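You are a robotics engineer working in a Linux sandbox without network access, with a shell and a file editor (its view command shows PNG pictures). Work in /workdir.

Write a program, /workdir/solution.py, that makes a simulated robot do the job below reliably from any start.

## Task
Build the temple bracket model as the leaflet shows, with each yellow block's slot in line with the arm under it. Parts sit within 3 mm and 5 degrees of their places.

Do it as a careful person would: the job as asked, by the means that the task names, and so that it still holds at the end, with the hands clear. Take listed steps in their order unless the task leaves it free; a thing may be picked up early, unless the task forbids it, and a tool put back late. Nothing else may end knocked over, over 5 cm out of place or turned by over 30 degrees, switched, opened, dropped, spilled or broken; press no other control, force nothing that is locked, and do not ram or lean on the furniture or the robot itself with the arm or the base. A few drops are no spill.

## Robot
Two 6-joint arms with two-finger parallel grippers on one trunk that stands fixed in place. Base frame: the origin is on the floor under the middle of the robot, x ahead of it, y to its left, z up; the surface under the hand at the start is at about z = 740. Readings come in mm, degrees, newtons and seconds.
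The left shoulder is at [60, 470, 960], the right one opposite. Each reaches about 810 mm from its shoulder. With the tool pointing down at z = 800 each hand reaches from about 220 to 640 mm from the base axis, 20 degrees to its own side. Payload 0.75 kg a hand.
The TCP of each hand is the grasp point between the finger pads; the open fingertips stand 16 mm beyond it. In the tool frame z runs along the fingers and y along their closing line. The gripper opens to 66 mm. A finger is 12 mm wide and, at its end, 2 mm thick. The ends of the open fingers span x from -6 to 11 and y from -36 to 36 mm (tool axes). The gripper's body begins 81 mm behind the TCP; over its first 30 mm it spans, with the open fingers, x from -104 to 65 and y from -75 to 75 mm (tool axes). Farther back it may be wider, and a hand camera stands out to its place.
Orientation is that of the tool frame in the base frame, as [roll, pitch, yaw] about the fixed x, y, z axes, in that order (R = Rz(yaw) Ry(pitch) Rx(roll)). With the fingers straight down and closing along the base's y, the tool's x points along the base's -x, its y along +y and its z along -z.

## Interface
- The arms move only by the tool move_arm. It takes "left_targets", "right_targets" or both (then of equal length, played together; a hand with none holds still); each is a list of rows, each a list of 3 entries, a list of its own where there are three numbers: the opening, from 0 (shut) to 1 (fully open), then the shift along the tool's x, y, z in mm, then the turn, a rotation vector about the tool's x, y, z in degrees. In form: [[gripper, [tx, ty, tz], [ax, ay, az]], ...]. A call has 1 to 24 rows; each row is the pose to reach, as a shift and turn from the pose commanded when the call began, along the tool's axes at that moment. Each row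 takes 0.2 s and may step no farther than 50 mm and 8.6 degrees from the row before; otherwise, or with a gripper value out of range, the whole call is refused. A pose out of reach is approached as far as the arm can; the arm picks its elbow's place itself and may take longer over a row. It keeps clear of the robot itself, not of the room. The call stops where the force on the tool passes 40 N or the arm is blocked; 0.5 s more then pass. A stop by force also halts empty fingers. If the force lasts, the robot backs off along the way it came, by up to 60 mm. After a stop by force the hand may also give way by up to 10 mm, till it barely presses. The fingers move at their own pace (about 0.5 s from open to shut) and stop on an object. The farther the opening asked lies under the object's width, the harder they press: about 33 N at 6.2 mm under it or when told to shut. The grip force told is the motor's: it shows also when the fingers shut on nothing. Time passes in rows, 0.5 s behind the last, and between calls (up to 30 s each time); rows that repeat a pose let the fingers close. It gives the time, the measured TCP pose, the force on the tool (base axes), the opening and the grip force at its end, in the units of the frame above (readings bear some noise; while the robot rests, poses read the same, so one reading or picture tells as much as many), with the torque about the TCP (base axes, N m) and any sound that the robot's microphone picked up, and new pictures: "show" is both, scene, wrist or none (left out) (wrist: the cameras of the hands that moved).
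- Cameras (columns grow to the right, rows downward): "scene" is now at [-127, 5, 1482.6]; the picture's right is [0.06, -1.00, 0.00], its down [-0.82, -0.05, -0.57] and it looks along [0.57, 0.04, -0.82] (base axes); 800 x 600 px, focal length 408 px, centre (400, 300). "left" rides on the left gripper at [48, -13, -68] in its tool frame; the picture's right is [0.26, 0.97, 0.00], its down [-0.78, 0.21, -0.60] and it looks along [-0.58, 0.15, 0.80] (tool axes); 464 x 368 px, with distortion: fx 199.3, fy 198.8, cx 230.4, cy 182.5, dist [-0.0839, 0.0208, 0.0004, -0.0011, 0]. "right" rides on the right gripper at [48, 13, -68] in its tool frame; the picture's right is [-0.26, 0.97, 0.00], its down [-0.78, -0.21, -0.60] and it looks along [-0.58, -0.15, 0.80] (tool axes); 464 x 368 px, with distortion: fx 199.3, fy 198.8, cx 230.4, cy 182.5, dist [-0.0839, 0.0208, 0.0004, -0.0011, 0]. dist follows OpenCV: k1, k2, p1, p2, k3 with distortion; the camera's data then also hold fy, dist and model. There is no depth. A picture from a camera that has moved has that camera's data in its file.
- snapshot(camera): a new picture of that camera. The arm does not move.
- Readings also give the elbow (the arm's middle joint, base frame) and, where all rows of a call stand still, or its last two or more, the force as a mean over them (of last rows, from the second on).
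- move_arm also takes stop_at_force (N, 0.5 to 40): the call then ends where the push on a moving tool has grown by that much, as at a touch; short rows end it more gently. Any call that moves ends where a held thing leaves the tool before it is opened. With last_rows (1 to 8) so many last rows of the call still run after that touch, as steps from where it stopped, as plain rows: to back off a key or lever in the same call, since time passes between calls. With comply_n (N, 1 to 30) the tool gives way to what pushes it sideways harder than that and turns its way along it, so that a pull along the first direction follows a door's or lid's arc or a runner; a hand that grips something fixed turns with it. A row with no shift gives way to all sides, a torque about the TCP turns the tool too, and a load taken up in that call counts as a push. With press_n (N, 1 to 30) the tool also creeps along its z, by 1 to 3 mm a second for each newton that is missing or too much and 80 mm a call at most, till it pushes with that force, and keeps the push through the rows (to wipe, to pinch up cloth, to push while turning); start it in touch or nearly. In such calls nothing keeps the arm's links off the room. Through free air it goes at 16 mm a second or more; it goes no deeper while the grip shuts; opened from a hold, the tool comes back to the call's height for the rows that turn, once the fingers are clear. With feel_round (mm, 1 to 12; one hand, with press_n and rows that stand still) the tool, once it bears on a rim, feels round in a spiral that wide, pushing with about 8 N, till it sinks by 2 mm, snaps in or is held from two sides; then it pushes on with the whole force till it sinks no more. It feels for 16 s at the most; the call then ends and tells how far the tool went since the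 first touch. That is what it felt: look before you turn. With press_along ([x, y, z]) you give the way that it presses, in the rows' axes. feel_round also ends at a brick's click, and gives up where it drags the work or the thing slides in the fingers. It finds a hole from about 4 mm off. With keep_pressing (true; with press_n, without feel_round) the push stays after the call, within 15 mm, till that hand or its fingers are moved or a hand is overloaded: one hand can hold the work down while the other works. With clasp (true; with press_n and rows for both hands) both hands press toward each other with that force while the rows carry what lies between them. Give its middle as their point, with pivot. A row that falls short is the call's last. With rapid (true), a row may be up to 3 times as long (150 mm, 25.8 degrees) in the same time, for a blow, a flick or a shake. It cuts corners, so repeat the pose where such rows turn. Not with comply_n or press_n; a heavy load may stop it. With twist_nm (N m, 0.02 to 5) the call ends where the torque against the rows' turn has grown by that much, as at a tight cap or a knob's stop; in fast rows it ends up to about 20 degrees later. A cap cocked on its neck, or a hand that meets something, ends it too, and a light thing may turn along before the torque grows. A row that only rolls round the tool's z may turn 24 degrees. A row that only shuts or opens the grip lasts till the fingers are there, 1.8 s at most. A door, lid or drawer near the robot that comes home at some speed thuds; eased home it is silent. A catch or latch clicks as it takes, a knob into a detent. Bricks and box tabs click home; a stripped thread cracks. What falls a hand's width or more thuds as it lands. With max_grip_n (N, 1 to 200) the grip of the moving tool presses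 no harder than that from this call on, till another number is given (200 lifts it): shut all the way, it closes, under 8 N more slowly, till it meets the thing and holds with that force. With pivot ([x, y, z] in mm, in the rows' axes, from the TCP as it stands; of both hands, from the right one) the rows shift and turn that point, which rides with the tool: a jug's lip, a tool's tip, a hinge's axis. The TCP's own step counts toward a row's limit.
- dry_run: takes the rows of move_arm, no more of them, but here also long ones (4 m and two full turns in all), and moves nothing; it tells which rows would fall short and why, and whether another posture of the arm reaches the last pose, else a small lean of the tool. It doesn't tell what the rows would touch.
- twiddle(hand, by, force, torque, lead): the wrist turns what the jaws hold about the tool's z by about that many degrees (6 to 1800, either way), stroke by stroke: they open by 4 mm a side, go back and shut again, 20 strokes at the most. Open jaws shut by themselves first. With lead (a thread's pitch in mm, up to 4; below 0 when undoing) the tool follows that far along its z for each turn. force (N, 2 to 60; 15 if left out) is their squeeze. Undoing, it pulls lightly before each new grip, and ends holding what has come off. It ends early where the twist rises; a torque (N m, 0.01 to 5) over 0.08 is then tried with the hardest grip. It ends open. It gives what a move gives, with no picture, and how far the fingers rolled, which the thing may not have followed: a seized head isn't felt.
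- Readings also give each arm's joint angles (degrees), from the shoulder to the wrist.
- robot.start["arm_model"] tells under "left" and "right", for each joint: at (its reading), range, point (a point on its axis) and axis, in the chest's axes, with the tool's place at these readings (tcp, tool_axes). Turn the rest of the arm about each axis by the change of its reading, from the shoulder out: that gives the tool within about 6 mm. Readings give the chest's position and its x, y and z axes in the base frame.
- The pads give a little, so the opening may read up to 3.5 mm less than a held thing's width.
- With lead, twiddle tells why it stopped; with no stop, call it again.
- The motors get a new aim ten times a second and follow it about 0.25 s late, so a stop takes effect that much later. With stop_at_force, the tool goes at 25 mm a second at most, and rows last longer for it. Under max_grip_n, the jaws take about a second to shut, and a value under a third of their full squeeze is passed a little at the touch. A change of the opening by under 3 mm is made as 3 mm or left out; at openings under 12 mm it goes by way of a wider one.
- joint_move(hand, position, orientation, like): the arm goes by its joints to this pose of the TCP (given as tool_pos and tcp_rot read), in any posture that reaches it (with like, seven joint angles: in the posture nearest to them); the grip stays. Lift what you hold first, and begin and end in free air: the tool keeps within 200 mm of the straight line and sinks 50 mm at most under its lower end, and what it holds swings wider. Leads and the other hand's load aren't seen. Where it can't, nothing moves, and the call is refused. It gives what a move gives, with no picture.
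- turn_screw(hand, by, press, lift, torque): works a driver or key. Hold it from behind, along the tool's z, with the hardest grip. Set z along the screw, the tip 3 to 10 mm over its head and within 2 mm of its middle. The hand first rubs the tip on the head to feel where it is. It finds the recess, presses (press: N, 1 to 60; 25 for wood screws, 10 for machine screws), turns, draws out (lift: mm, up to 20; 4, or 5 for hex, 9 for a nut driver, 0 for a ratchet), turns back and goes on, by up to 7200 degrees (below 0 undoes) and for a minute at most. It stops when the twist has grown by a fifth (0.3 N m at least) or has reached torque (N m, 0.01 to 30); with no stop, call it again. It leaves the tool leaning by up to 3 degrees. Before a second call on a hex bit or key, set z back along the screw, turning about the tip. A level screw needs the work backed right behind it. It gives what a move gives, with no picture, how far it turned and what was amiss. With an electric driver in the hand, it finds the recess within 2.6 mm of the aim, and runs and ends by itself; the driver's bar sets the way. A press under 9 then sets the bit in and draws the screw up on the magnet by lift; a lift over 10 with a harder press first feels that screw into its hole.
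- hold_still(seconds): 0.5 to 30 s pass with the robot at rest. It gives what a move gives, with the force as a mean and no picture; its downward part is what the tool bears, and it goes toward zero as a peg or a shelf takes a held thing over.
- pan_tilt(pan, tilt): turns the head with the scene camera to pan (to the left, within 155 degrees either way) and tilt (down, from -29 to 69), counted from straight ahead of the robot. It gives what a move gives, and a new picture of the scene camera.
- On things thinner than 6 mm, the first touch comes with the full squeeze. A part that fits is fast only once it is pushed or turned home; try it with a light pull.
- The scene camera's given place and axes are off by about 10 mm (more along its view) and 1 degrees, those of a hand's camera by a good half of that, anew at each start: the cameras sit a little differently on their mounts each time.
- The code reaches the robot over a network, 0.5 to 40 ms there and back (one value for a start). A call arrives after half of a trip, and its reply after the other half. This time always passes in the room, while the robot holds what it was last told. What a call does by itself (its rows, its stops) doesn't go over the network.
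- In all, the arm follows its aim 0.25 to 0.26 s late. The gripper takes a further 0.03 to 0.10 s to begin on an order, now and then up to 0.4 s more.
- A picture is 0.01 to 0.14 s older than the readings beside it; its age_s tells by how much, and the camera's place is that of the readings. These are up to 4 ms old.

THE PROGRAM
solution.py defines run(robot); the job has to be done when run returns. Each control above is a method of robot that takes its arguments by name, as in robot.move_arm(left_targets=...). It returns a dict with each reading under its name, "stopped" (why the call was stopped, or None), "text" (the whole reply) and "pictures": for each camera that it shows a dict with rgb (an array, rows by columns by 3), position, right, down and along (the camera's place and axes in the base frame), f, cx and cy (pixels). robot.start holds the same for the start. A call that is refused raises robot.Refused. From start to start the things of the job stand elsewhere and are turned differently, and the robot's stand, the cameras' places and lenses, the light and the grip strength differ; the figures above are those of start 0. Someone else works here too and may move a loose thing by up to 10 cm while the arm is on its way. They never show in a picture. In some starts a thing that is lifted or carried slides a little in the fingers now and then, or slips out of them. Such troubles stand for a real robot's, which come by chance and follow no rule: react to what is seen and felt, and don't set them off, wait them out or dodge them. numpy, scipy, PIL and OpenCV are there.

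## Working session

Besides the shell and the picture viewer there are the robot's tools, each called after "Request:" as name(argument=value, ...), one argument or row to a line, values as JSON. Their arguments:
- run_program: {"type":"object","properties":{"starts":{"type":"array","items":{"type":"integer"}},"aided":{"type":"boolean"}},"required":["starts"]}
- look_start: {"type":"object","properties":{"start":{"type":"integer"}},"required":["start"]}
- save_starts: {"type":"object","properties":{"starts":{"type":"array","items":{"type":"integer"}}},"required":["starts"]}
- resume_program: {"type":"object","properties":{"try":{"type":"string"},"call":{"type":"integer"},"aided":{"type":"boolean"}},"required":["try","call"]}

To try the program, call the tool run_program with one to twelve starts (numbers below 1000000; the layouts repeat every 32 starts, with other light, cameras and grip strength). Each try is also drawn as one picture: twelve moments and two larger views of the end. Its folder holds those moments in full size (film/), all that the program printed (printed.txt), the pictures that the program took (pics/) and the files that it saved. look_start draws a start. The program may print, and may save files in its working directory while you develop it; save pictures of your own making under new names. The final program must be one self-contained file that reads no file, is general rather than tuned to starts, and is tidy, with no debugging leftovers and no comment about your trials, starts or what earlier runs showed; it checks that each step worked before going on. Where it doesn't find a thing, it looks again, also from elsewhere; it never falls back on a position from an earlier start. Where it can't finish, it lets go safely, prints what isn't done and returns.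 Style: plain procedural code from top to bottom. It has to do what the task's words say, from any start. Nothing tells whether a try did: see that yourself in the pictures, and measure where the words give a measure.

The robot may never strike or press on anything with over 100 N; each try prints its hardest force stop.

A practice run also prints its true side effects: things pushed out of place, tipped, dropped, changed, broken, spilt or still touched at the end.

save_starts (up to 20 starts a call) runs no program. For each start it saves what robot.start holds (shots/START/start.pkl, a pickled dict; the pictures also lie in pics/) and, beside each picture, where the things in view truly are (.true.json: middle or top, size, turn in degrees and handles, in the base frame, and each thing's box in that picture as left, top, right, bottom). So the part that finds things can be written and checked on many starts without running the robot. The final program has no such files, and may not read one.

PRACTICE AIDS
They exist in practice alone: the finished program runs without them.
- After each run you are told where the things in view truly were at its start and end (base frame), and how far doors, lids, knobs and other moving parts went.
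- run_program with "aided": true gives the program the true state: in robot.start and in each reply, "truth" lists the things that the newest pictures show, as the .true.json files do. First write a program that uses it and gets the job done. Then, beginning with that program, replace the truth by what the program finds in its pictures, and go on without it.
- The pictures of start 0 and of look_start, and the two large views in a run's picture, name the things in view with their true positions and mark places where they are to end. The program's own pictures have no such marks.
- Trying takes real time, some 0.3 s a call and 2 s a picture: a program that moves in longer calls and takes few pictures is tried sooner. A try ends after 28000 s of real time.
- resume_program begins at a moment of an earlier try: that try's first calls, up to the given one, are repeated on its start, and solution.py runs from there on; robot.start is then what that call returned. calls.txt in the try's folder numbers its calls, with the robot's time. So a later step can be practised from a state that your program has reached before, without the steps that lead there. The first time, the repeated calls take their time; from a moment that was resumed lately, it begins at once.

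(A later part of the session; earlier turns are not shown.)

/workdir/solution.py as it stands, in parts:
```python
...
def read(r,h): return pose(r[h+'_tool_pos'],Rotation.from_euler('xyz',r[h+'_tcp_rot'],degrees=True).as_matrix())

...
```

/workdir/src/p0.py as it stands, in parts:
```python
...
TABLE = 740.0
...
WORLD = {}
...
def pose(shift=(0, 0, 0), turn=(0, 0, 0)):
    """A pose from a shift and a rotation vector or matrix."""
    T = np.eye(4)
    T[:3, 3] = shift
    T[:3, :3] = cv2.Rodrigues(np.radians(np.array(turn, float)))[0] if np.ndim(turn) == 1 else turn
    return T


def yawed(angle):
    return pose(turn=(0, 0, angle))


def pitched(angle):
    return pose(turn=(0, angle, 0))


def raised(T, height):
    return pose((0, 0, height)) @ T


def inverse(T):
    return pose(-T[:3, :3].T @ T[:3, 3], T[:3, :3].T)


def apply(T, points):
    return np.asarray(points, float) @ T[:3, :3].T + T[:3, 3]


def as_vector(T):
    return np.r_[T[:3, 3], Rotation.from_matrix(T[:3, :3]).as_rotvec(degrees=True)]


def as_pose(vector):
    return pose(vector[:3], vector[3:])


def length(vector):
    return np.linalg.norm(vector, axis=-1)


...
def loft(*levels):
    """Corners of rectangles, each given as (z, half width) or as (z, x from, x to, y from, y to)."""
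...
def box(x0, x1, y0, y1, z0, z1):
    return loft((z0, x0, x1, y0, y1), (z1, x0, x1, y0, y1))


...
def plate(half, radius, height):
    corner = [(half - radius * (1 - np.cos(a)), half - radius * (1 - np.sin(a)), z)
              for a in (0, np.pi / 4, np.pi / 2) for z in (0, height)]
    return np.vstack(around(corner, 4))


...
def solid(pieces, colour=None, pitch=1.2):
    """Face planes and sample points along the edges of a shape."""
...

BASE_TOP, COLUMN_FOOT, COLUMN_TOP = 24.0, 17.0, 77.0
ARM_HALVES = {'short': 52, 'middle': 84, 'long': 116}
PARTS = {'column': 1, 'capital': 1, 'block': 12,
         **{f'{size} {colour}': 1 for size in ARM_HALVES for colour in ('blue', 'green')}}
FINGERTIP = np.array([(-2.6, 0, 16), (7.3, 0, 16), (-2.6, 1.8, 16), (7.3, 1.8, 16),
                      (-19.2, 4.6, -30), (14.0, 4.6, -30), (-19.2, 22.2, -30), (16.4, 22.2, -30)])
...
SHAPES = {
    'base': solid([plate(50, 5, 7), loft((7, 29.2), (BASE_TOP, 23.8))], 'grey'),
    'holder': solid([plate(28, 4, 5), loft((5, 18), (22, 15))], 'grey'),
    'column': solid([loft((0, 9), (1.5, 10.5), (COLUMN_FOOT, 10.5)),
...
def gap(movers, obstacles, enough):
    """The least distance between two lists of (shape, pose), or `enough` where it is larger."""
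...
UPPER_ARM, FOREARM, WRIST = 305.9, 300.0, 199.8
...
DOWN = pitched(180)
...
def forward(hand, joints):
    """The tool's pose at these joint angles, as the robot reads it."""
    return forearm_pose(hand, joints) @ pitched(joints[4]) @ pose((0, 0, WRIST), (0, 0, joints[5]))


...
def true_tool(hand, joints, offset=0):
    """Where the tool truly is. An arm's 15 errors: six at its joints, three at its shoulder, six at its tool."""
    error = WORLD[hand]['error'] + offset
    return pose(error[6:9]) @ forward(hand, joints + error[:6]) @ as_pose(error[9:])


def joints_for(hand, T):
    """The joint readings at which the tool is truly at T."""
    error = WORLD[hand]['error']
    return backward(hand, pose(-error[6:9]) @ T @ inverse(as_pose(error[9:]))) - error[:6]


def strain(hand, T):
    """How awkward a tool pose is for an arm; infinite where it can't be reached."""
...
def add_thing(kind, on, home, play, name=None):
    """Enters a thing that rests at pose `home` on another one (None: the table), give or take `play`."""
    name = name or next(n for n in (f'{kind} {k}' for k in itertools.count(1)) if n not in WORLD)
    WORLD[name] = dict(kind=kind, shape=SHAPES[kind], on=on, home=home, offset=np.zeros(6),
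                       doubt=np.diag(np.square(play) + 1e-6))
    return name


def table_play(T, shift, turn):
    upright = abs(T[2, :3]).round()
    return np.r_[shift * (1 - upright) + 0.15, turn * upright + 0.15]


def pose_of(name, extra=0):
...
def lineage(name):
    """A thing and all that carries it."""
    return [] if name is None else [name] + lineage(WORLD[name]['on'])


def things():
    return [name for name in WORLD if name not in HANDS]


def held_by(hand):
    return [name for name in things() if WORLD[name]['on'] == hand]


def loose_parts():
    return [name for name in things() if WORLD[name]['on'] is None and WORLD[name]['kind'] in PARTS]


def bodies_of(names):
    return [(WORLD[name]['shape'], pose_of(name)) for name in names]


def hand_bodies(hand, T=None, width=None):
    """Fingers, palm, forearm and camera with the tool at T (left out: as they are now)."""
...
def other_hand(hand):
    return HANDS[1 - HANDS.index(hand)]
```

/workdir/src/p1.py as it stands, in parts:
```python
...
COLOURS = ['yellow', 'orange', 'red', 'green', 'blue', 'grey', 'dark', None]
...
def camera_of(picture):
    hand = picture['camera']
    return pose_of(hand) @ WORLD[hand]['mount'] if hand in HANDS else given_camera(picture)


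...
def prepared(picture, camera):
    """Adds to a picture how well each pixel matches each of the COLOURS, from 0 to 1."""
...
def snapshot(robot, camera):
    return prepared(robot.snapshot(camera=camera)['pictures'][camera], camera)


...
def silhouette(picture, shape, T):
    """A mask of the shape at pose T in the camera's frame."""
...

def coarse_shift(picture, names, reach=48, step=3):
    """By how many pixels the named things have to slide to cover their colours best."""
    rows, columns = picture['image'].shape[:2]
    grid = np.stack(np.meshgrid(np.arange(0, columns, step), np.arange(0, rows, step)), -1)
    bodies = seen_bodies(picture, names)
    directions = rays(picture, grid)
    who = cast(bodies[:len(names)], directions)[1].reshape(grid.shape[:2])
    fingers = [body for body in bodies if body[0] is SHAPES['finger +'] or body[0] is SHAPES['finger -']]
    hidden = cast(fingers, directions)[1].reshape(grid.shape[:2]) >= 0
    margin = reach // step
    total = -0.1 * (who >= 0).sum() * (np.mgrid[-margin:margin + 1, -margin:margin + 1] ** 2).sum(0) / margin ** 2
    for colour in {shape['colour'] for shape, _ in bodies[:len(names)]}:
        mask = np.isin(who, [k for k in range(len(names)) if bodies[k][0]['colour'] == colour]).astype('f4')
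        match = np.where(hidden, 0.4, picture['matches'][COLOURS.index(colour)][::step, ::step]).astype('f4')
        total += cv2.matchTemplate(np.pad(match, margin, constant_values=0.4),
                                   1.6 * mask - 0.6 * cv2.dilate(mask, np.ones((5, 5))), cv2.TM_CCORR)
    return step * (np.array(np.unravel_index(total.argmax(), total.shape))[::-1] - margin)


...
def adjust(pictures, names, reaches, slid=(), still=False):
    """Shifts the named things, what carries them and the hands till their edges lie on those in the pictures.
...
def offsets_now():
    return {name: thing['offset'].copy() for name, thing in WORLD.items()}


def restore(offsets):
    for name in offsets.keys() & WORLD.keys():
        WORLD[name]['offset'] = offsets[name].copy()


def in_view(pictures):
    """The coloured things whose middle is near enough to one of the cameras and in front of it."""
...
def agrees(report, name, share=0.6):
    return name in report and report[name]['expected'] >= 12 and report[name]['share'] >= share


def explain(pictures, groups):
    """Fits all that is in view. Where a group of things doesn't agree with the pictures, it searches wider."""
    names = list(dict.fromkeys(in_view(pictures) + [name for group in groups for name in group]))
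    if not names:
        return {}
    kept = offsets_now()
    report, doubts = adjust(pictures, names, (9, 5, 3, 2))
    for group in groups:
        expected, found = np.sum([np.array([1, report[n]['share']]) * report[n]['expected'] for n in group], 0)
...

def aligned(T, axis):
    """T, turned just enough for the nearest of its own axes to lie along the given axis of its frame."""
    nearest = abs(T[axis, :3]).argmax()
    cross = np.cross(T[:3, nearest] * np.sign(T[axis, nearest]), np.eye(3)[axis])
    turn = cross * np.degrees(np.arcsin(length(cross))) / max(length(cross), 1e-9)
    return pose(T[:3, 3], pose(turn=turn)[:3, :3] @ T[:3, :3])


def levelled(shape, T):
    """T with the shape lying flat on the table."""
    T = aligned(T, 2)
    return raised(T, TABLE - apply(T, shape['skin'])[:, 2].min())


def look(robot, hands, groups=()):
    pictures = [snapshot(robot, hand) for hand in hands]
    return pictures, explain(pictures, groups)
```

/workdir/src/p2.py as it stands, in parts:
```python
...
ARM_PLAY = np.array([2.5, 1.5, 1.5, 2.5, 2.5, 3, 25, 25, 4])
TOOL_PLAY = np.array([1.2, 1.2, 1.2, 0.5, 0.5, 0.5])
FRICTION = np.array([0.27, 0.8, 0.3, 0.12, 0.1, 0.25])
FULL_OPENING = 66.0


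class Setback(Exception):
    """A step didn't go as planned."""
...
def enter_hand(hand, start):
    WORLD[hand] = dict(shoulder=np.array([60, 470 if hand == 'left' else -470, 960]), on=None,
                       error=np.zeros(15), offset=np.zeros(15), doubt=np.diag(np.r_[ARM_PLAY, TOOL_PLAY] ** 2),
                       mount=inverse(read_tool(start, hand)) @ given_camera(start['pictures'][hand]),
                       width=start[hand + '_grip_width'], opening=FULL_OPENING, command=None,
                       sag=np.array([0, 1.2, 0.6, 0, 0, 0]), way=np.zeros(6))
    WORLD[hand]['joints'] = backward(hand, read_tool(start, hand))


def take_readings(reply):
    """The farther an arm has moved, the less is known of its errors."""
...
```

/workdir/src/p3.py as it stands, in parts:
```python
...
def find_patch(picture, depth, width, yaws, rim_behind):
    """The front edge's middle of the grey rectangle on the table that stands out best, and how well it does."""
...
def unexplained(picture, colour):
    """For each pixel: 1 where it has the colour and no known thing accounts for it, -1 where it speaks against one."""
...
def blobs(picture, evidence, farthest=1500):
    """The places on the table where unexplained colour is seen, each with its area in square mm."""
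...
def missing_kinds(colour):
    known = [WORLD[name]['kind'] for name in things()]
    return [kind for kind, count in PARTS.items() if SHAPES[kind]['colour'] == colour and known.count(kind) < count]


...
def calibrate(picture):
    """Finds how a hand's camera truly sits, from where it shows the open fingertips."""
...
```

```bash
cd /workdir && python3 - <<'E'
s=open('src/p0.py').read()
s=s.replace("BASE_TOP, COLUMN_FOOT, COLUMN_TOP = 24.0, 17.0, 77.0","BASE_TOP, HOLDER_TOP, COLUMN_FOOT, COLUMN_TOP = 27.0, 22.0, 17.0, 77.0")
s=s.replace("solid([plate(50, 5, 7), loft((7, 29.2), (BASE_TOP, 23.8))], 'grey')","solid([plate(55, 5, 8.6), loft((8.6, 32.3), (BASE_TOP, 26.3))], 'grey')")
s=s.replace("solid([plate(28, 4, 5), loft((5, 18), (22, 15))], 'grey')","solid([plate(28, 5.5, 3), box(-16.2, 16.2, -16.2, 16.2, 3, HOLDER_TOP)], 'grey')")
open('src/p0.py','w').write(s)
s=open('src/p1.py').read()
s=s.replace("def coarse_shift(picture, names, reach=48, step=3):","def coarse_shift(picture, names, step=3):")
s=s.replace("    margin = reach // step\n","    margin = (36 if WORLD[picture['camera']]['known'] else 75) // step\n")
old=s[s.index("def explain("):s.index("def aligned(")]
new='''def explain(pictures, suspect=None):
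    """Fits all that is in view. Where things don't agree with the pictures, it searches wider."""
    names = in_view(pictures)
    if not names:
        return {}
    kept = offsets_now()
    report, doubts = adjust(pictures, names, (9, 5, 3, 2))
    carried = [name for name in names if WORLD[name]['on'] in HANDS]
    for group in ([name for name in names if name not in carried], carried, [suspect] * (suspect in names)):
        if sum((report[name]['share'] - 0.75) * report[name]['expected'] for name in group) < 0:
            first = offsets_now()
            restore({name: kept[name] for name in group})
            second = adjust(pictures, names, (6, 12, 8, 5, 3, 2), group)
            if sum(r['support'] for r in second[0].values()) > sum(r['support'] for r in report.values()):
                report, doubts = second
            else:
                restore(first)
    if not any(agrees(report, name) for name in names if name not in carried):
        restore({name: offset for name, offset in kept.items() if name not in carried})
        doubts = {}
    for hand, doubt in doubts.items():
        state = WORLD[hand]
        state.update(error=state['error'] + state['offset'], offset=np.zeros(15),
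                     doubt=doubt + np.diag(np.r_[np.zeros(9), 0.1 * TOOL_PLAY ** 2]))
    for name in names:
        thing = WORLD[name]
        if thing['kind'] in PARTS and (thing['on'] is None or thing['on'] in HANDS):
            if report[name]['share'] > 0.45:
                thing['home'] = thing['home'] @ as_pose(thing['offset'])
            thing['offset'] = np.zeros(6)
            if thing['on'] is None:
                thing['home'] = levelled(thing['shape'], thing['home'])
    return report


'''
s=s.replace(old,new)
s=s[:s.index("def look(")]+'''def look(robot, hands, suspect=None):
    pictures = [snapshot(robot, hand) for hand in hands]
    return pictures, explain(pictures, suspect)
'''
open('src/p1.py','w').write(s)
s=open('src/p2.py').read()
s=s.replace("opening=FULL_OPENING, command=None,","opening=FULL_OPENING, command=None, known=False,")
s=s.replace("TOOL_PLAY = np.array([1.2, 1.2, 1.2, 0.5, 0.5, 0.5])","TOOL_PLAY = np.array([1.5, 1.5, 1.5, 0.6, 0.6, 0.6])")
s=s.replace("FULL_OPENING = 66.0\n","STILL = np.array([0.05, 0.12, 0.12, 0.12, 0.1, 0.25])\nFULL_OPENING = 66.0\n")
s+='''

def between(start, end, shift, turn):
    """Poses on the straight way to `end`, at most `shift` and `turn` apart."""
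    step = as_vector(inverse(start) @ end)
    count = int(max(length(step[:3]) / shift, length(step[3:]) / turn)) + 1
    return [start @ as_pose(step * k / count) for k in range(1, count + 1)]


def follow(robot, hand, route):
    """Runs an arm through a list of joint readings, allowing for its sag and friction."""
    state = WORLD[hand]
    if state['command'] is None:
        state.update(command=forward(hand, state['joints'] - state['sag']), way=np.zeros(6))
        take_readings(robot.joint_move(
            hand=hand, position=state['command'][:3, 3].tolist(),
            orientation=Rotation.from_matrix(state['command'][:3, :3]).as_euler('xyz', degrees=True).tolist()))
    commands = [state['command']]
    for before, joints in zip([state['joints']] + route, route):
        state['way'] = np.where(abs(joints - before) > STILL, np.sign(joints - before), state['way'])
        commands += between(commands[-1], forward(hand, joints - state['sag'] + FRICTION * state['way']), 45, 7)
    for first in range(1, len(commands), 16):
        send(robot, hand, commands[first:first + 16])


def send(robot, hand, commands):
    state = WORLD[hand]
    steps = [as_vector(inverse(state['command']) @ command) for command in commands]
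    rows = [[state['opening'] / FULL_OPENING, step[:3].tolist(), step[3:].tolist()] for step in steps]
    reply = robot.move_arm(**{hand + '_targets': rows})
    take_readings(reply)
    state['command'] = None if reply['stopped'] else commands[-1]
    if reply['stopped']:
        raise Setback(f'the {hand} arm was stopped ({reply["stopped"]})')
    for name in held_by(hand):
        if state['width'] < GRIP_WIDTHS[WORLD[name]['kind']] - 8:
            raise Setback(f'the {name} left the fingers')


def set_fingers(robot, hand, opening):
    WORLD[hand]['opening'] = min(opening, FULL_OPENING)
    send(robot, hand, [WORLD[hand]['command']] * 3)


def learn_sag(hand, joints):
    state = WORLD[hand]
    state['sag'] = (state['sag'] + 0.5 * (state['joints'] - joints)).clip(-3, 4)


def glide(robot, hand, T, free=True):
    """Moves the tool straight to T. In free air, what it falls short by tells the arm's sag."""
    route = [joints_for(hand, step) for step in between(pose_of(hand), T, 10, 4)]
    follow(robot, hand, route)
    if free:
        learn_sag(hand, route[-1])


def deviation(T, goal):
    """How far a pose is off sideways, in height and in angle."""
    shift = T[:3, 3] - goal[:3, 3]
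    return np.array([length(shift[:2]), abs(shift[2]), length(as_vector(inverse(goal) @ T)[3:])])


def settle(robot, hand, T, tolerance, tries=6):
    for _ in range(tries):
        if (deviation(pose_of(hand), T) < tolerance).all():
            break
        glide(robot, hand, T)


def pulled_in(hand, T):
    """T, drawn level toward the shoulder as far as the arm's length asks."""
    wrist = apply(T, (0, 0, -WRIST)) - WORLD[hand]['shoulder']
    excess = max(0, length(wrist[:2]) - np.sqrt(max(590 ** 2 - wrist[2] ** 2, 0)))
    return pose(np.r_[-excess * wrist[:2] / length(wrist[:2]), 0]) @ T


def route_through(hand, stations):
    """Joint readings along the stations, close enough together for the hand to move 25 mm at most."""
    route = [WORLD[hand]['joints']]
    for station in stations:
        start, end = route[-1], joints_for(hand, station)
        count = int(max(length(end - start) / 6, length(station[:3, 3] - true_tool(hand, start)[:3, 3]) / 22)) + 1
        route += [start + (end - start) * k / count for k in range(1, count + 1)]
    return route[1:]


def travel(robot, hand, goal):
    """Takes the hand and its load to `goal` by the lowest way that keeps clear of everything."""
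    def room_at(T):
        load = [(shape, T @ inverse(start) @ where) for shape, where in bodies_of(held_by(hand))]
        return gap(hand_bodies(hand, T, max(WORLD[hand]['width'], WORLD[hand]['opening'])) + load, obstacles, 30)

    def shortfall(route):
        worst = 0
        for joints in route:
            T = true_tool(hand, joints)
            wanted = min(30, *(room + 0.25 * length(T[:3, 3] - end[:3, 3]) - 3 for end, room in ends))
            worst = max(worst, wanted - room_at(T))
        return worst

    start = pose_of(hand)
    obstacles = bodies_of(name for name in things() if name not in held_by(hand)) + hand_bodies(other_hand(hand))
    ends = [(T, room_at(T)) for T in (start, goal)]
    top = max(start[2, 3], goal[2, 3])
    ways = [[goal]]
    for level in top + np.array([0, 40, 80, 130, 190, 250]):
        up, over = (pulled_in(hand, raised(T, level - T[2, 3])) for T in (start, goal))
        back = [pose((-90, 0, 0)) @ T for T in (start, up, over, goal)]
        ways += [[up, over, goal], [up, back[1], back[2], over, goal], back + [goal]]
    best = (12, None)
    for stations in ways:
        if all(strain(hand, station) < np.inf for station in stations[:-1]):
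            route = route_through(hand, stations)
            best = min(best, (shortfall(route), route), key=lambda entry: entry[0])
            if best[0] == 0:
                break
    if best[1] is None:
        raise Setback(f'the {hand} hand has no free way')
    follow(robot, hand, best[1])
    learn_sag(hand, best[1][-1])


def park(robot, hand):
    goal = pose((230, WORLD[hand]['shoulder'][1], 1010)) @ DOWN
    if length(pose_of(hand)[:3, 3] - goal[:3, 3]) > 40:
        travel(robot, hand, goal)
'''
open('src/p2.py','w').write(s)
E
cat >> src/p3.py <<'E'


def viewpoints(hands, spot, distance):
    """Free poses from which a hand's camera shows the spot, the easiest first."""
    obstacles = bodies_of(things())
    views = []
    for hand, heading, tilt in itertools.product(hands, range(-100, 101, 20), (0, 15, 30, 45)):
        T = pose(spot, (0, 0, heading)) @ pitched(-tilt) @ DOWN @ pose((0, 0, -distance))
        views.append((strain(hand, T) + (tilt / 50) ** 2, hand, T))
    for cost, hand, T in sorted(views, key=lambda view: view[0]):
        if cost < np.inf and gap(hand_bodies(hand, T, FULL_OPENING), obstacles, 35) >= 35:
            yield hand, T


def view(robot, hands, spot, attempt=0, distance=130):
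    """Looks at a spot with a hand camera; each further attempt comes from another side."""
    chosen = []
    for hand, T in viewpoints(hands, spot, distance):
        if all(hand != other or length(as_vector(inverse(T) @ U)[3:]) > 35 for other, U in chosen):
            chosen.append((hand, T))
        if len(chosen) > attempt:
            break
    if not chosen:
        raise Setback('no hand can look at a place')
    hand, T = chosen[attempt % len(chosen)]
    park(robot, other_hand(hand))
    WORLD[hand]['opening'] = FULL_OPENING
    travel(robot, hand, T)
    return snapshot(robot, hand)


def overview(robot, attempt=0):
    for hand in HANDS:
        park(robot, hand)
    reply = robot.pan_tilt(pan=(0, 12, -12)[attempt % 3], tilt=(50, 46, 54)[attempt % 3])
    take_readings(reply)
    return prepared(reply['pictures']['scene'], 'scene')


def find_fixtures(robot):
    """Finds the leaflet, the base, and the column in its holder."""
    for attempt in range(3):
        picture = overview(robot, attempt)
        leaflet_fit, leaflet = find_patch(picture, 81, 426, range(-44, 45, 2), False)
        base_fit, base = find_patch(picture, 114, 111, [0], True)
        discover(picture, ['red'])
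        if leaflet_fit > 0.55 and base_fit > 0.55 and not missing_kinds('red'):
            add_thing('leaflet', None, leaflet, np.zeros(6), 'leaflet')
            add_thing('base', None, base @ pose((53, 0, 0)), np.zeros(6), 'base')
            x, y = WORLD.pop('column 1')['home'][:2, 3]
            add_thing('holder', None, pose((x - 5, y, TABLE)), (6, 6, 0.1, 0.1, 0.1, 8), 'holder')
            add_thing('column', 'holder', pose((0, 0, HOLDER_TOP - COLUMN_FOOT)), SEAT_PLAY['column'])
            discover(picture, ['blue', 'green', 'orange'])
            return
    raise Setback('the leaflet, the base or the column is not to be seen')


def find_bearings(robot, hand):
    """Learns how the hand's camera sits, and the arm's errors from looks at the base."""
    good = 0
    for attempt in range(6):
        picture = view(robot, [hand], pose_of('base')[:3, 3], attempt, 150)
        if (good or calibrate(picture)) and agrees(explain([picture]), 'base'):
            WORLD[hand]['known'] = True
            good += 1
            if good == 2:
                return
    raise Setback(f'the {hand} camera does not recognise the base')


def find_parts(robot):
    """Brings the map of the loose parts up to date."""
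    for attempt in range(4):
        scene = overview(robot, attempt)
        for name in loose_parts():
            shape = WORLD[name]['shape']
            mask = silhouette(scene, shape, inverse(camera_of(scene)) @ pose_of(name))
            match = cv2.dilate(scene['matches'][COLOURS.index(shape['colour'])], np.ones((7, 7)))
            if match[mask > 0].sum() < 0.6 * mask.sum():
                del WORLD[name]
        discover(scene, ['blue', 'green', 'orange'])
        for colour in COLOURS[:5]:
            visited = []
            while missing_kinds(colour):
                spots = [spot for spot, _ in blobs(scene, unexplained(scene, colour))
                         if all(length(spot - other) > 30 for other in visited)]
                if not spots:
                    break
                visited.append(min(spots, key=lambda spot: length(spot - pose_of('base')[:3, 3])))
                picture = view(robot, HANDS, visited[-1], attempt)
                explain([picture])
                discover(picture, [colour])
        if not any(missing_kinds(colour) for colour in COLOURS[:5]):
            return
E
cat > src/p4.py <<'E'


# ---------------------------------------------------------------- choosing grasps

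GRIP_WIDTHS = {kind: {'column': 34, 'capital': 48, 'block': 28}.get(kind, 16) for kind in PARTS}
FINGER_ROOM = 6.0


def grasp_styles(kind):
    """Poses of the tool on a part, each with a cost. The fingers close on two of its upright sides."""
    if kind == 'block':
        sites = [(0, 0, 0, 4.5), (0.8, 90, 0, 3.5)]
    elif kind in ('column', 'capital'):
        sites = [(0, 0, 0, 55 if kind == 'column' else 8)]
    else:
        sites = [(abs(along) / 80 + tips / 20, 0, along, tips)
                 for along in (-44, -36, -26, -17, 17, 26, 36, 44) for tips in (5, 10.5)]
    styles = []
    for (cost, heading, along, tips), tilt in itertools.product(sites, (-45, -30, -15, 0, 10, 20, 30, 38, 45, 52)):
        T = pitched(-tilt) @ DOWN
        shift = (along - apply(T, (2.3, 0, 9))[0], 0, tips - apply(T, FINGERTIP)[:, 2].min())
        styles.append((cost + ((tilt - 10) / 50) ** 2, yawed(heading) @ pose(shift) @ T))
    return styles


def symmetries(kind):
    return [yawed(angle) for angle in range(0, 360, 90 if kind in ('column', 'capital') else 180)]


def crowding(hand, T, kind, obstacles):
    """How close the opened hand comes to other things on its way down to T; infinite where it is too close."""
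    fingers, rest = 8, 25
    for height in (0, 18, 40):
        bodies = hand_bodies(hand, raised(T, height), GRIP_WIDTHS[kind] + 2 * FINGER_ROOM)
        fingers = gap(bodies[:2], obstacles, fingers)
        rest = gap(bodies[2:], obstacles + bodies_of(['table']), rest)
        if fingers < 1 or rest < 6 or min(apply(U, FINGERTIP)[:, 2].min() for _, U in bodies[:1]) < TABLE + 2.5:
            return np.inf
    return 3 * (1 - fingers / 8) ** 2 + 2 * (1 - rest / 25) ** 2


def reach_cost(hand, T):
    return max(strain(hand, T), strain(hand, raised(T, 40)))


def holds(hand, part, T, styles):
    """For each grasp style, the cost of holding the part at pose T with it, and the better way round."""
    kind = WORLD[part]['kind']
    obstacles = bodies_of(name for name in things() if name not in (part, 'table'))
    result = []
    for cost, style in styles:
        best = (np.inf, style)
        for grasp in sorted((turn @ style for turn in symmetries(kind)), key=lambda G: reach_cost(hand, T @ G)):
            total = cost / 2 + reach_cost(hand, T @ grasp)
            if total < best[0]:
                best = min(best, (total + crowding(hand, T @ grasp, kind, obstacles), grasp), key=lambda e: e[0])
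        result.append(best)
    return result


def cheapest(options, count):
    return sorted((option for option in options if option[0] < np.inf), key=lambda option: option[0])[:count]


def plan_relay(part, picks, places):
    """A free spot on the table where one hold can leave the part and the other can take it up again."""
    kind, shape = WORLD[part]['kind'], WORLD[part]['shape']
    obstacles = bodies_of(name for name in things() if name not in (part, 'table'))
    x, y = pose_of('base')[:2, 3]
    options = []
    for spot in itertools.product(x + np.arange(-200, 50, 40), y + np.arange(-280, 281, 40), [TABLE]):
        if gap([(shape, pose(spot))], obstacles, 30) < 30:
            continue
        for heading in range(0, 360 // len(symmetries(kind)), 30):
            T = pose(spot, (0, 0, heading))
            down, up = (cheapest([(cost + reach_cost(hand, T @ turn @ grasp), hand, grasp, turn @ grasp)
                                  for cost, hand, grasp in choices for turn in symmetries(kind)], 1)
                        for choices in (picks, places))
            if down and up:
                options.append((down[0][0] + up[0][0], T, down[0], up[0]))
    checked = []
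    for cost, T, down, up in cheapest(options, 400):
        if checked and cost > min(entry[0] for entry in checked):
            break
        if gap([(shape, T)], obstacles, 25) >= 25:
            cost += sum(crowding(hand, T @ grasp, kind, obstacles) for _, hand, _, grasp in (down, up))
            checked.append((cost, down[1], down[2], down[3], T))
    return cheapest(checked, 1)


def plan(candidates, seat):
    """The next carry toward a seat: cost, part, hand, the grasps before and after, and a spot to stop at or None."""
    styles = grasp_styles(WORLD[candidates[0]]['kind'])
    at_seat = {hand: holds(hand, candidates[0], seat, styles) for hand in HANDS}
    places = cheapest([(cost, hand, grasp) for hand in HANDS for cost, grasp in at_seat[hand]], 4)
    for part in candidates:
        at_part = {hand: holds(hand, part, pose_of(part), styles) for hand in HANDS}
        plans = cheapest([(taken[0] + left[0], hand, taken[1], left[1], None)
                          for hand in HANDS for taken, left in zip(at_part[hand], at_seat[hand])], 1)
        picks = cheapest([(cost, hand, grasp) for hand in HANDS for cost, grasp in at_part[hand]], 3)
        if picks and places and not (plans and plans[0][0] < picks[0][0] + places[0][0] + 1.5):
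            plans += [(cost + 1.5, *rest) for cost, *rest in plan_relay(part, picks, places)]
        if plans:
            return (part,) + tuple(cheapest(plans, 1)[0])
    raise Setback('no grasp is free')
E
cat > src/p5.py <<'E'


# ---------------------------------------------------------------- building

SEAT_PLAY = {kind: {'column': (0.3, 0.3, 0.7, 0.4, 0.4, 1.2), 'capital': (0.3, 0.3, 0.7, 0.5, 0.5, 1.5),
                    'block': (0.3, 0.3, 0.3, 0.7, 0.7, 3)}.get(kind, (1.2, 0.4, 0.4, 0.5, 0.6, 0.7)) for kind in PARTS}


def leaflet_steps():
    """Name, kind, carrier, pose on the carrier, and the depth by which the part sinks into its joint."""
    steps = [('the column', 'column', 'base', pose((0, 0, BASE_TOP - COLUMN_FOOT)), 17),
             ('the capital', 'capital', 'the column', pose((0, 0, COLUMN_TOP)), 11)]
    below = None
    for size, half in ARM_HALVES.items():
        for colour, heading in (('blue', 90), ('green', 0)):
            if below:
                joint = f'the {below} {colour}', pose((0, 0, 30)), 8 if colour == 'blue' else 10
            else:
                joint = 'the capital', pose((0, 0, 17), (0, 0, heading)), 12
            steps.append((f'the {size} {colour}', f'{size} {colour}', *joint))
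        for end, colour, side in (('far', 'green', 1), ('right', 'blue', -1), ('left', 'blue', 1), ('near', 'green', -1)):
            steps.append((f'the {end} block on the {size} {colour}', 'block', f'the {size} {colour}',
                          pose((side * (half - 12), 0, 20)), 6))
        below = size
    return steps


def move_in_map(part, on, T, play, name=None):
    """Enters a part anew: at pose T, carried by `on`."""
    kind = WORLD.pop(part)['kind']
    return add_thing(kind, on, inverse(pose_of(on)) @ T, play, name)


def pick(robot, hand, part, grasp, relabelled):
    """Takes a part with the given grasp and lifts it; from then on that grasp counts as `relabelled`."""
    kind = WORLD[part]['kind']
    width = GRIP_WIDTHS[kind]
    clear = min(WORLD[part]['shape']['high'][2] - apply(grasp, FINGERTIP)[:, 2].min(), 36) + 6
    park(robot, other_hand(hand))
    WORLD[hand]['opening'] = min(width + 2 * FINGER_ROOM, FULL_OPENING)
    if deviation(pose_of(hand), raised(pose_of(part) @ grasp, clear + 18))[0] > 8:
        travel(robot, hand, raised(pose_of(part) @ grasp, clear + 25))
    for height, tolerance in ((clear, (1.5, 3, 1.5)), (2, (1.5, 2, 1.5))):
        if not agrees(look(robot, [hand], part)[1], part):
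            raise Setback(f'the {part} is not where it was')
        settle(robot, hand, raised(pose_of(part) @ grasp, height), tolerance)
    look(robot, [hand])
    settle(robot, hand, raised(pose_of(part) @ grasp, 0.5), (1.3, 1.3, 1.2))
    set_fingers(robot, hand, 0)
    if not width - 4.5 < WORLD[hand]['width'] < width + 2:
        raise Setback(f'the fingers did not close on the {part}')
    in_hand = aligned(inverse(pose_of(hand)) @ pose_of(part) @ grasp @ inverse(relabelled), 1)
    in_hand[1, 3] -= apply(in_hand, relabelled[:3, 3])[1]
    closing = abs(in_hand[1, :3])
    part = move_in_map(part, hand, pose_of(hand) @ in_hand, np.r_[1.5 - 1.1 * closing, 1 + 2 * closing])
    glide(robot, hand, raised(pose_of(hand), 35))
    if not agrees(look(robot, [hand])[1], part, 0.5):
        raise Setback(f'the {part} is not seen in the fingers')
    return part


def tool_for(part, T):
    """The tool's pose that brings a held part to T."""
    return T @ inverse(WORLD[part]['home'])


def release(robot, hand, part, on, T, play, name=None):
    width = GRIP_WIDTHS[WORLD[part]['kind']]
    part = move_in_map(part, on, T, play, name)
    set_fingers(robot, hand, width + 2 * FINGER_ROOM)
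    glide(robot, hand, raised(pose_of(hand), 38))
    return part


def set_down(robot, hand, part, T):
    """Leaves a held part on the table at pose T."""
    travel(robot, hand, raised(tool_for(part, T), 30))
    look(robot, [hand])
    settle(robot, hand, raised(tool_for(part, T), 7), (3, 2, 1.5))
    for _ in range(4):
        glide(robot, hand, raised(tool_for(part, T), -0.5), free=pose_of(part)[2, 3] > T[2, 3] + 3)
        if pose_of(part)[2, 3] < T[2, 3] + 1.5:
            break
    T = levelled(WORLD[part]['shape'], pose_of(part))
    part = release(robot, hand, part, None, T, table_play(T, 3, 5))
    look(robot, [hand], part)


def misfit(part, seat):
    """How far a part is off its seat: sideways at its joints, in height, and in angle."""
    span = max(0, WORLD[part]['shape']['high'][0] - 30)
    off = inverse(seat) @ pose_of(part)
    shifts = apply(off, [(span, 0, 0), (-span, 0, 0)]) - [(span, 0, 0), (-span, 0, 0)]
    return abs(shifts[:, :2]).max(), off[2, 3], length(as_vector(off)[3:])


def insert(robot, hand, part, carrier, home, depth):
    """Lines a held part up over its joint and lowers it in, looking after each move."""
    corner = 10 * ('green' in WORLD[part]['kind'])
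    travel(robot, hand, raised(tool_for(part, pose_of(carrier) @ home), depth + corner + 22))
    rest = None
    for _ in range(24):
        report = look(robot, [hand])[1]
        if not agrees(report, part, 0.5):
            raise Setback(f'the {part} is not seen in the fingers')
        side, height, angle = misfit(part, pose_of(carrier) @ home)
        if rest is None or height > depth + 1.5:
            rest = pose_of(carrier) @ home
        level = pose_of(part)[2, 3] - rest[2, 3]
        if height < min(2, depth - 2) and side < 1.5:
            return
        if height < depth - 1.5 and side < 1.3 and level > height - 2.5:
            glide(robot, hand, raised(tool_for(part, rest), max(0.5, level - 8)), free=False)
        elif height < depth + 7 and side < 1 and angle < 2 and level > depth - 1:
            glide(robot, hand, raised(tool_for(part, rest), depth - 2.5), free=False)
        else:
            glide(robot, hand, raised(tool_for(part, rest), depth + 4), free=height > depth)
            settle(robot, hand, raised(tool_for(part, rest), depth + 4), (0.8, 2, 0.8))
    raise Setback(f'the {part} does not go into its joint')


def seated(robot, hand, name):
    """Whether a part that was just let go sits in its place. If not, the map shows it as it lies."""
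    thing = WORLD[name]
    play, thing['doubt'] = thing['doubt'], np.diag(np.square([3, 3, 4, 8, 8, 8.0]))
    if not agrees(look(robot, [hand], name)[1], name):
        raise Setback(f'{name} is not seen in its place')
    side, height, angle = misfit(name, pose_of(thing['on']) @ thing['home'])
    if side < 1.3 and abs(height) < 2 and angle < 4:
        thing['doubt'] = play
        return True
    return False


def build_step(robot, name, kind, carrier, home, depth):
    for _ in range(6):
        seat = pose_of(carrier) @ home
        spare = [name] if name in WORLD else sorted(
            (n for n in things() if WORLD[n]['kind'] == kind and 'base' not in lineage(n)),
            key=lambda n: length(pose_of(n)[:2, 3] - pose_of('base')[:2, 3]) * (n != WORLD['table'].get('relayed')))
        if not spare:
            raise Setback(f'no {kind} was found')
        part, _, hand, grasp, relabelled, spot = plan(spare, seat)
        part = pick(robot, hand, part, grasp, relabelled)
        if spot is not None:
            set_down(robot, hand, part, spot)
            WORLD['table']['relayed'] = list(WORLD)[-1]
            continue
        insert(robot, hand, part, carrier, home, depth)
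        release(robot, hand, part, carrier, pose_of(carrier) @ home, SEAT_PLAY[kind], name)
        if seated(robot, hand, name):
            return
    raise Setback(f'{name} does not stay in its place')


def recover(robot):
    for hand in HANDS:
        for part in held_by(hand):
            del WORLD[part]
    find_parts(robot)


def run(robot):
    WORLD.clear()
    for hand in HANDS:
        enter_hand(hand, robot.start)
    add_thing('table', None, pose((0, 0, TABLE)), np.zeros(6), 'table')
    find_fixtures(robot)
    for hand in HANDS:
        find_bearings(robot, hand)
    find_parts(robot)
    for step in leaflet_steps():
        for _ in range(4):
            try:
                build_step(robot, *step)
                break
            except Setback as setback:
                print(f'{step[0]}: {setback}')
                recover(robot)
        else:
            break
    for hand in HANDS:
        park(robot, hand)
E
cat > dev/wrap.py <<'E'


# ======== dev wrapper
import pickle as _pk, time as _tm, traceback as _tb
np.set_printoptions(precision=1, suppress=True, linewidth=220)
_LOG = []; _OUT = []; _S = dict(call=0, depth=0, clock=0)
def _p(*a): _OUT.append('[%d %.0f] ' % (_S['call'], _S['clock']) + ' '.join(str(x) for x in a))
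def _state():
    return {n: {k: (v.copy() if isinstance(v, np.ndarray) else v) for k, v in t.items() if k != 'shape'} for n, t in WORLD.items()}
def _short(n): return n.replace('the ', '').replace(' block on ', '/').replace('short ', 's').replace('middle ', 'm').replace('long ', 'l').replace('block ', 'k').replace('blue', 'B').replace('green', 'G').replace(' ', '')
class _Robot:
    def __init__(s, r): s.r = r; s.start = r.start; s.Refused = r.Refused
    def __getattr__(s, name):
        def f(**k):
            rep = getattr(s.r, name)(**k); _S['call'] += 1; _S['clock'] = rep.get('clock', _S['clock'])
            for p in rep.get('pictures', {}).values(): p['call'] = _S['call']
            if rep.get('truth'): _LOG.append(('truth', _S['call'], rep['truth']))
            if rep.get('stopped'): _p('STOPPED', rep['text'][:200].replace('\n', '|'))
            if 'sound' in rep.get('text', '').lower() or 'heard' in rep.get('text', '').lower(): _p('SOUND', [l for l in rep['text'].split('\n') if 'sound' in l.lower() or 'heard' in l.lower()])
            return rep
        return f
def _slim(p): return {k: v for k, v in p.items() if k not in ('image', 'matches', 'rgb')}
_explain = explain
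def explain(pictures, suspect=None):
    before = _state(); T0 = {p['camera']: pose_of(p['camera']) for p in pictures}; t = _tm.process_time()
    rep = _explain(pictures, suspect)
    _LOG.append(('look', [_slim(p) for p in pictures], before, _state(), suspect, rep))
    _p('  look', *[(h[0], str(as_vector(inverse(T) @ pose_of(h)))) for h, T in T0.items()], '%.1fs' % (_tm.process_time() - t),
       ' '.join('%s:%d/%.2f' % (_short(n), r['expected'], r['share']) for n, r in rep.items() if r['expected'] > 8 and (r['share'] < .75 or n == suspect or WORLD[n]['on'] in HANDS)))
    return rep
_discover = discover
def discover(picture, *a, **k):
    before = _state(); _discover(picture, *a, **k)
    _LOG.append(('discover', [_slim(picture)], before, _state(), a, None))
    _p('  discover', picture['camera'], [(_short(n), str(as_vector(pose_of(n))[[0, 1, 5]])) for n in WORLD if n not in before])
_glide = glide
def glide(robot, hand, T, free=True):
    d = T[:3, 3] - pose_of(hand)[:3, 3]; _glide(robot, hand, T, free)
    _p('    glide', d, 'err', pose_of(hand)[:3, 3] - T[:3, 3], '%.1f' % deviation(pose_of(hand), T)[2], '' if free else 'contact')
_misfit = misfit
def misfit(part, seat):
    m = _misfit(part, seat); _p('   misfit', as_vector(inverse(seat) @ pose_of(part)), 'side %.1f' % m[0]); return m
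_plan = plan
def plan(c, seat):
    t = _tm.process_time(); _LOG.append(('plan', _S['call'], _state(), list(c), seat)); r = _plan(c, seat); G = r[3]
    _p(' plan', r[0], as_vector(pose_of(r[0]))[[0, 1, 5]], 'cost %.1f' % r[1], r[2], 'tcp', G[:3, 3], 'z', G[:3, 2], 'relay', None if r[5] is None else as_vector(r[5])[[0, 1, 5]], '%.1fs' % (_tm.process_time() - t))
    return r
def _traced(name, show=lambda *a: ''):
    f = globals()[name]
    def g(robot, *a, **k):
        _p(name, show(*a)); _LOG.append(('call', _S['call'], name, _state(), a))
        try: return f(robot, *a, **k)
        except Setback as e:
            _p('SETBACK in', name, e); raise
    globals()[name] = g
for _n in ('pick', 'set_down', 'insert', 'release', 'seated', 'recover', 'find_parts', 'find_bearings'): _traced(_n)
_traced('build_step', lambda *a: '=========== ' + a[0])
_traced('travel', lambda h, T: (h, str(T[:3, 3]), str(joints_for(h, T))))
_run = run
def run(robot):
    try: _run(_Robot(robot))
    except Exception:
        _p(_tb.format_exc()); print(_tb.format_exc()[-600:])
    finally:
        _LOG.append(('end', _S['call'], _state()))
        open('trace.txt', 'w').write('\n'.join(_OUT) + '\n'); _pk.dump(_LOG, open('log.pkl', 'wb'))
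        print('placed', sum('base' in lineage(n) for n in things()) - 1, 'calls', _S['call'], 'cpu %.0f' % _tm.process_time())
E
cat > dev/mk.sh <<'E'
#!/bin/bash
cd /workdir; cat src/p*.py > solution.py
[ "$1" != final ] && cat dev/wrap.py >> solution.py
[ -n "$2" ] && echo "$2" >> solution.py
python3 -c "exec(open('solution.py').read())" && wc -l solution.py
E
chmod +x dev/mk.sh; dev/mk.sh
```

```text
1363 solution.py
```

Request:
run_program(
  starts=[1],
  aided=true,
)

```text
start 1: the program ran to its end; ended at 159 s after 140 calls; force stops 1, the hardest at 42 N; side effects: dg column is still touched; picture: runs/011_start1/film.png
truly, at the start (base frame, mm): red column middle [320.0, -145.0, 789.0], turned -90.0 degrees; capital block middle [324.0, -268.0, 754.0], turned -88.0 degrees; short blue arm middle [370.0, 28.0, 753.0], turned -104.0 degrees; short green arm middle [350.0, 160.0, 753.0], turned -104.0 degrees; bearing block middle [496.0, -96.0, 749.0], turned -87.0 degrees; bearing block middle [428.0, -94.0, 749.0], turned -58.0 degrees; bearing block middle [401.0, -202.0, 749.0], turned -68.0 degrees; bearing block middle [381.0, -361.0, 749.0], turned -93.0 degrees; middle blue arm middle [341.0, 315.0, 753.0], turned -97.0 degrees; middle green arm middle [401.0, 292.0, 753.0], turned -90.0 degrees; bearing block middle [603.0, -118.0, 749.0], turned -94.0 degrees; bearing block middle [478.0, -188.0, 749.0], turned -115.0 degrees; bearing block middle [417.0, -300.0, 749.0], turned -67.0 degrees; bearing block middle [467.0, -315.0, 749.0], turned -89.0 degrees; long blue arm middle [450.0, 260.0, 753.0], turned -91.0 degrees; long green arm middle [530.0, 238.0, 753.0], turned -75.0 degrees
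truly, at the end (base frame, mm): red column middle [469.0, 30.0, 797.0], turned 1.0 degrees; capital block middle [324.0, -268.0, 754.0], turned -88.0 degrees; short blue arm middle [370.0, 28.0, 753.0], turned -104.0 degrees; short green arm middle [350.0, 160.0, 753.0], turned -104.0 degrees; bearing block middle [496.0, -96.0, 749.0], turned -87.0 degrees; bearing block middle [428.0, -94.0, 749.0], turned -58.0 degrees; bearing block middle [401.0, -202.0, 749.0], turned -68.0 degrees; bearing block middle [381.0, -361.0, 749.0], turned -93.0 degrees; middle blue arm middle [341.0, 315.0, 753.0], turned -97.0 degrees; middle green arm middle [401.0, 292.0, 753.0], turned -90.0 degrees; bearing block middle [603.0, -118.0, 749.0], turned -94.0 degrees; bearing block middle [478.0, -188.0, 749.0], turned -115.0 degrees; bearing block middle [417.0, -300.0, 749.0], turned -67.0 degrees; bearing block middle [467.0, -315.0, 749.0], turned -89.0 degrees; long blue arm middle [450.0, 260.0, 753.0], turned -91.0 degrees; long green arm middle [530.0, 238.0, 753.0], turned -75.0 degrees
the column: the column 1 does not go into its joint
             ~^^^^^^^^^^^^^^^^
  File "solution.py", line 774, in travel
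    follow(robot, hand, best[1])
    ~~~~~~^^^^^^^^^^^^^^^^^^^^^^
  File "solution.py", line 677, in follow
    send(robot, hand, commands[first:first + 16])
    ~~~~^^^^^^^^^^^^^^^^^^^^^^^^^^^^^^^^^^^^^^^^^
  File "solution.py", line 688, in send
    raise Setback(f'the {hand} arm was stopped ({reply["stopped"]})')
<run_path>.Setback: the right arm was stopped (stopped in row 3 (right hand): the force on the tool passed its limit at 42 N (the readings are from after the stop); the commanded pose is now the measured one)

placed 0 calls 140 cpu 8
```

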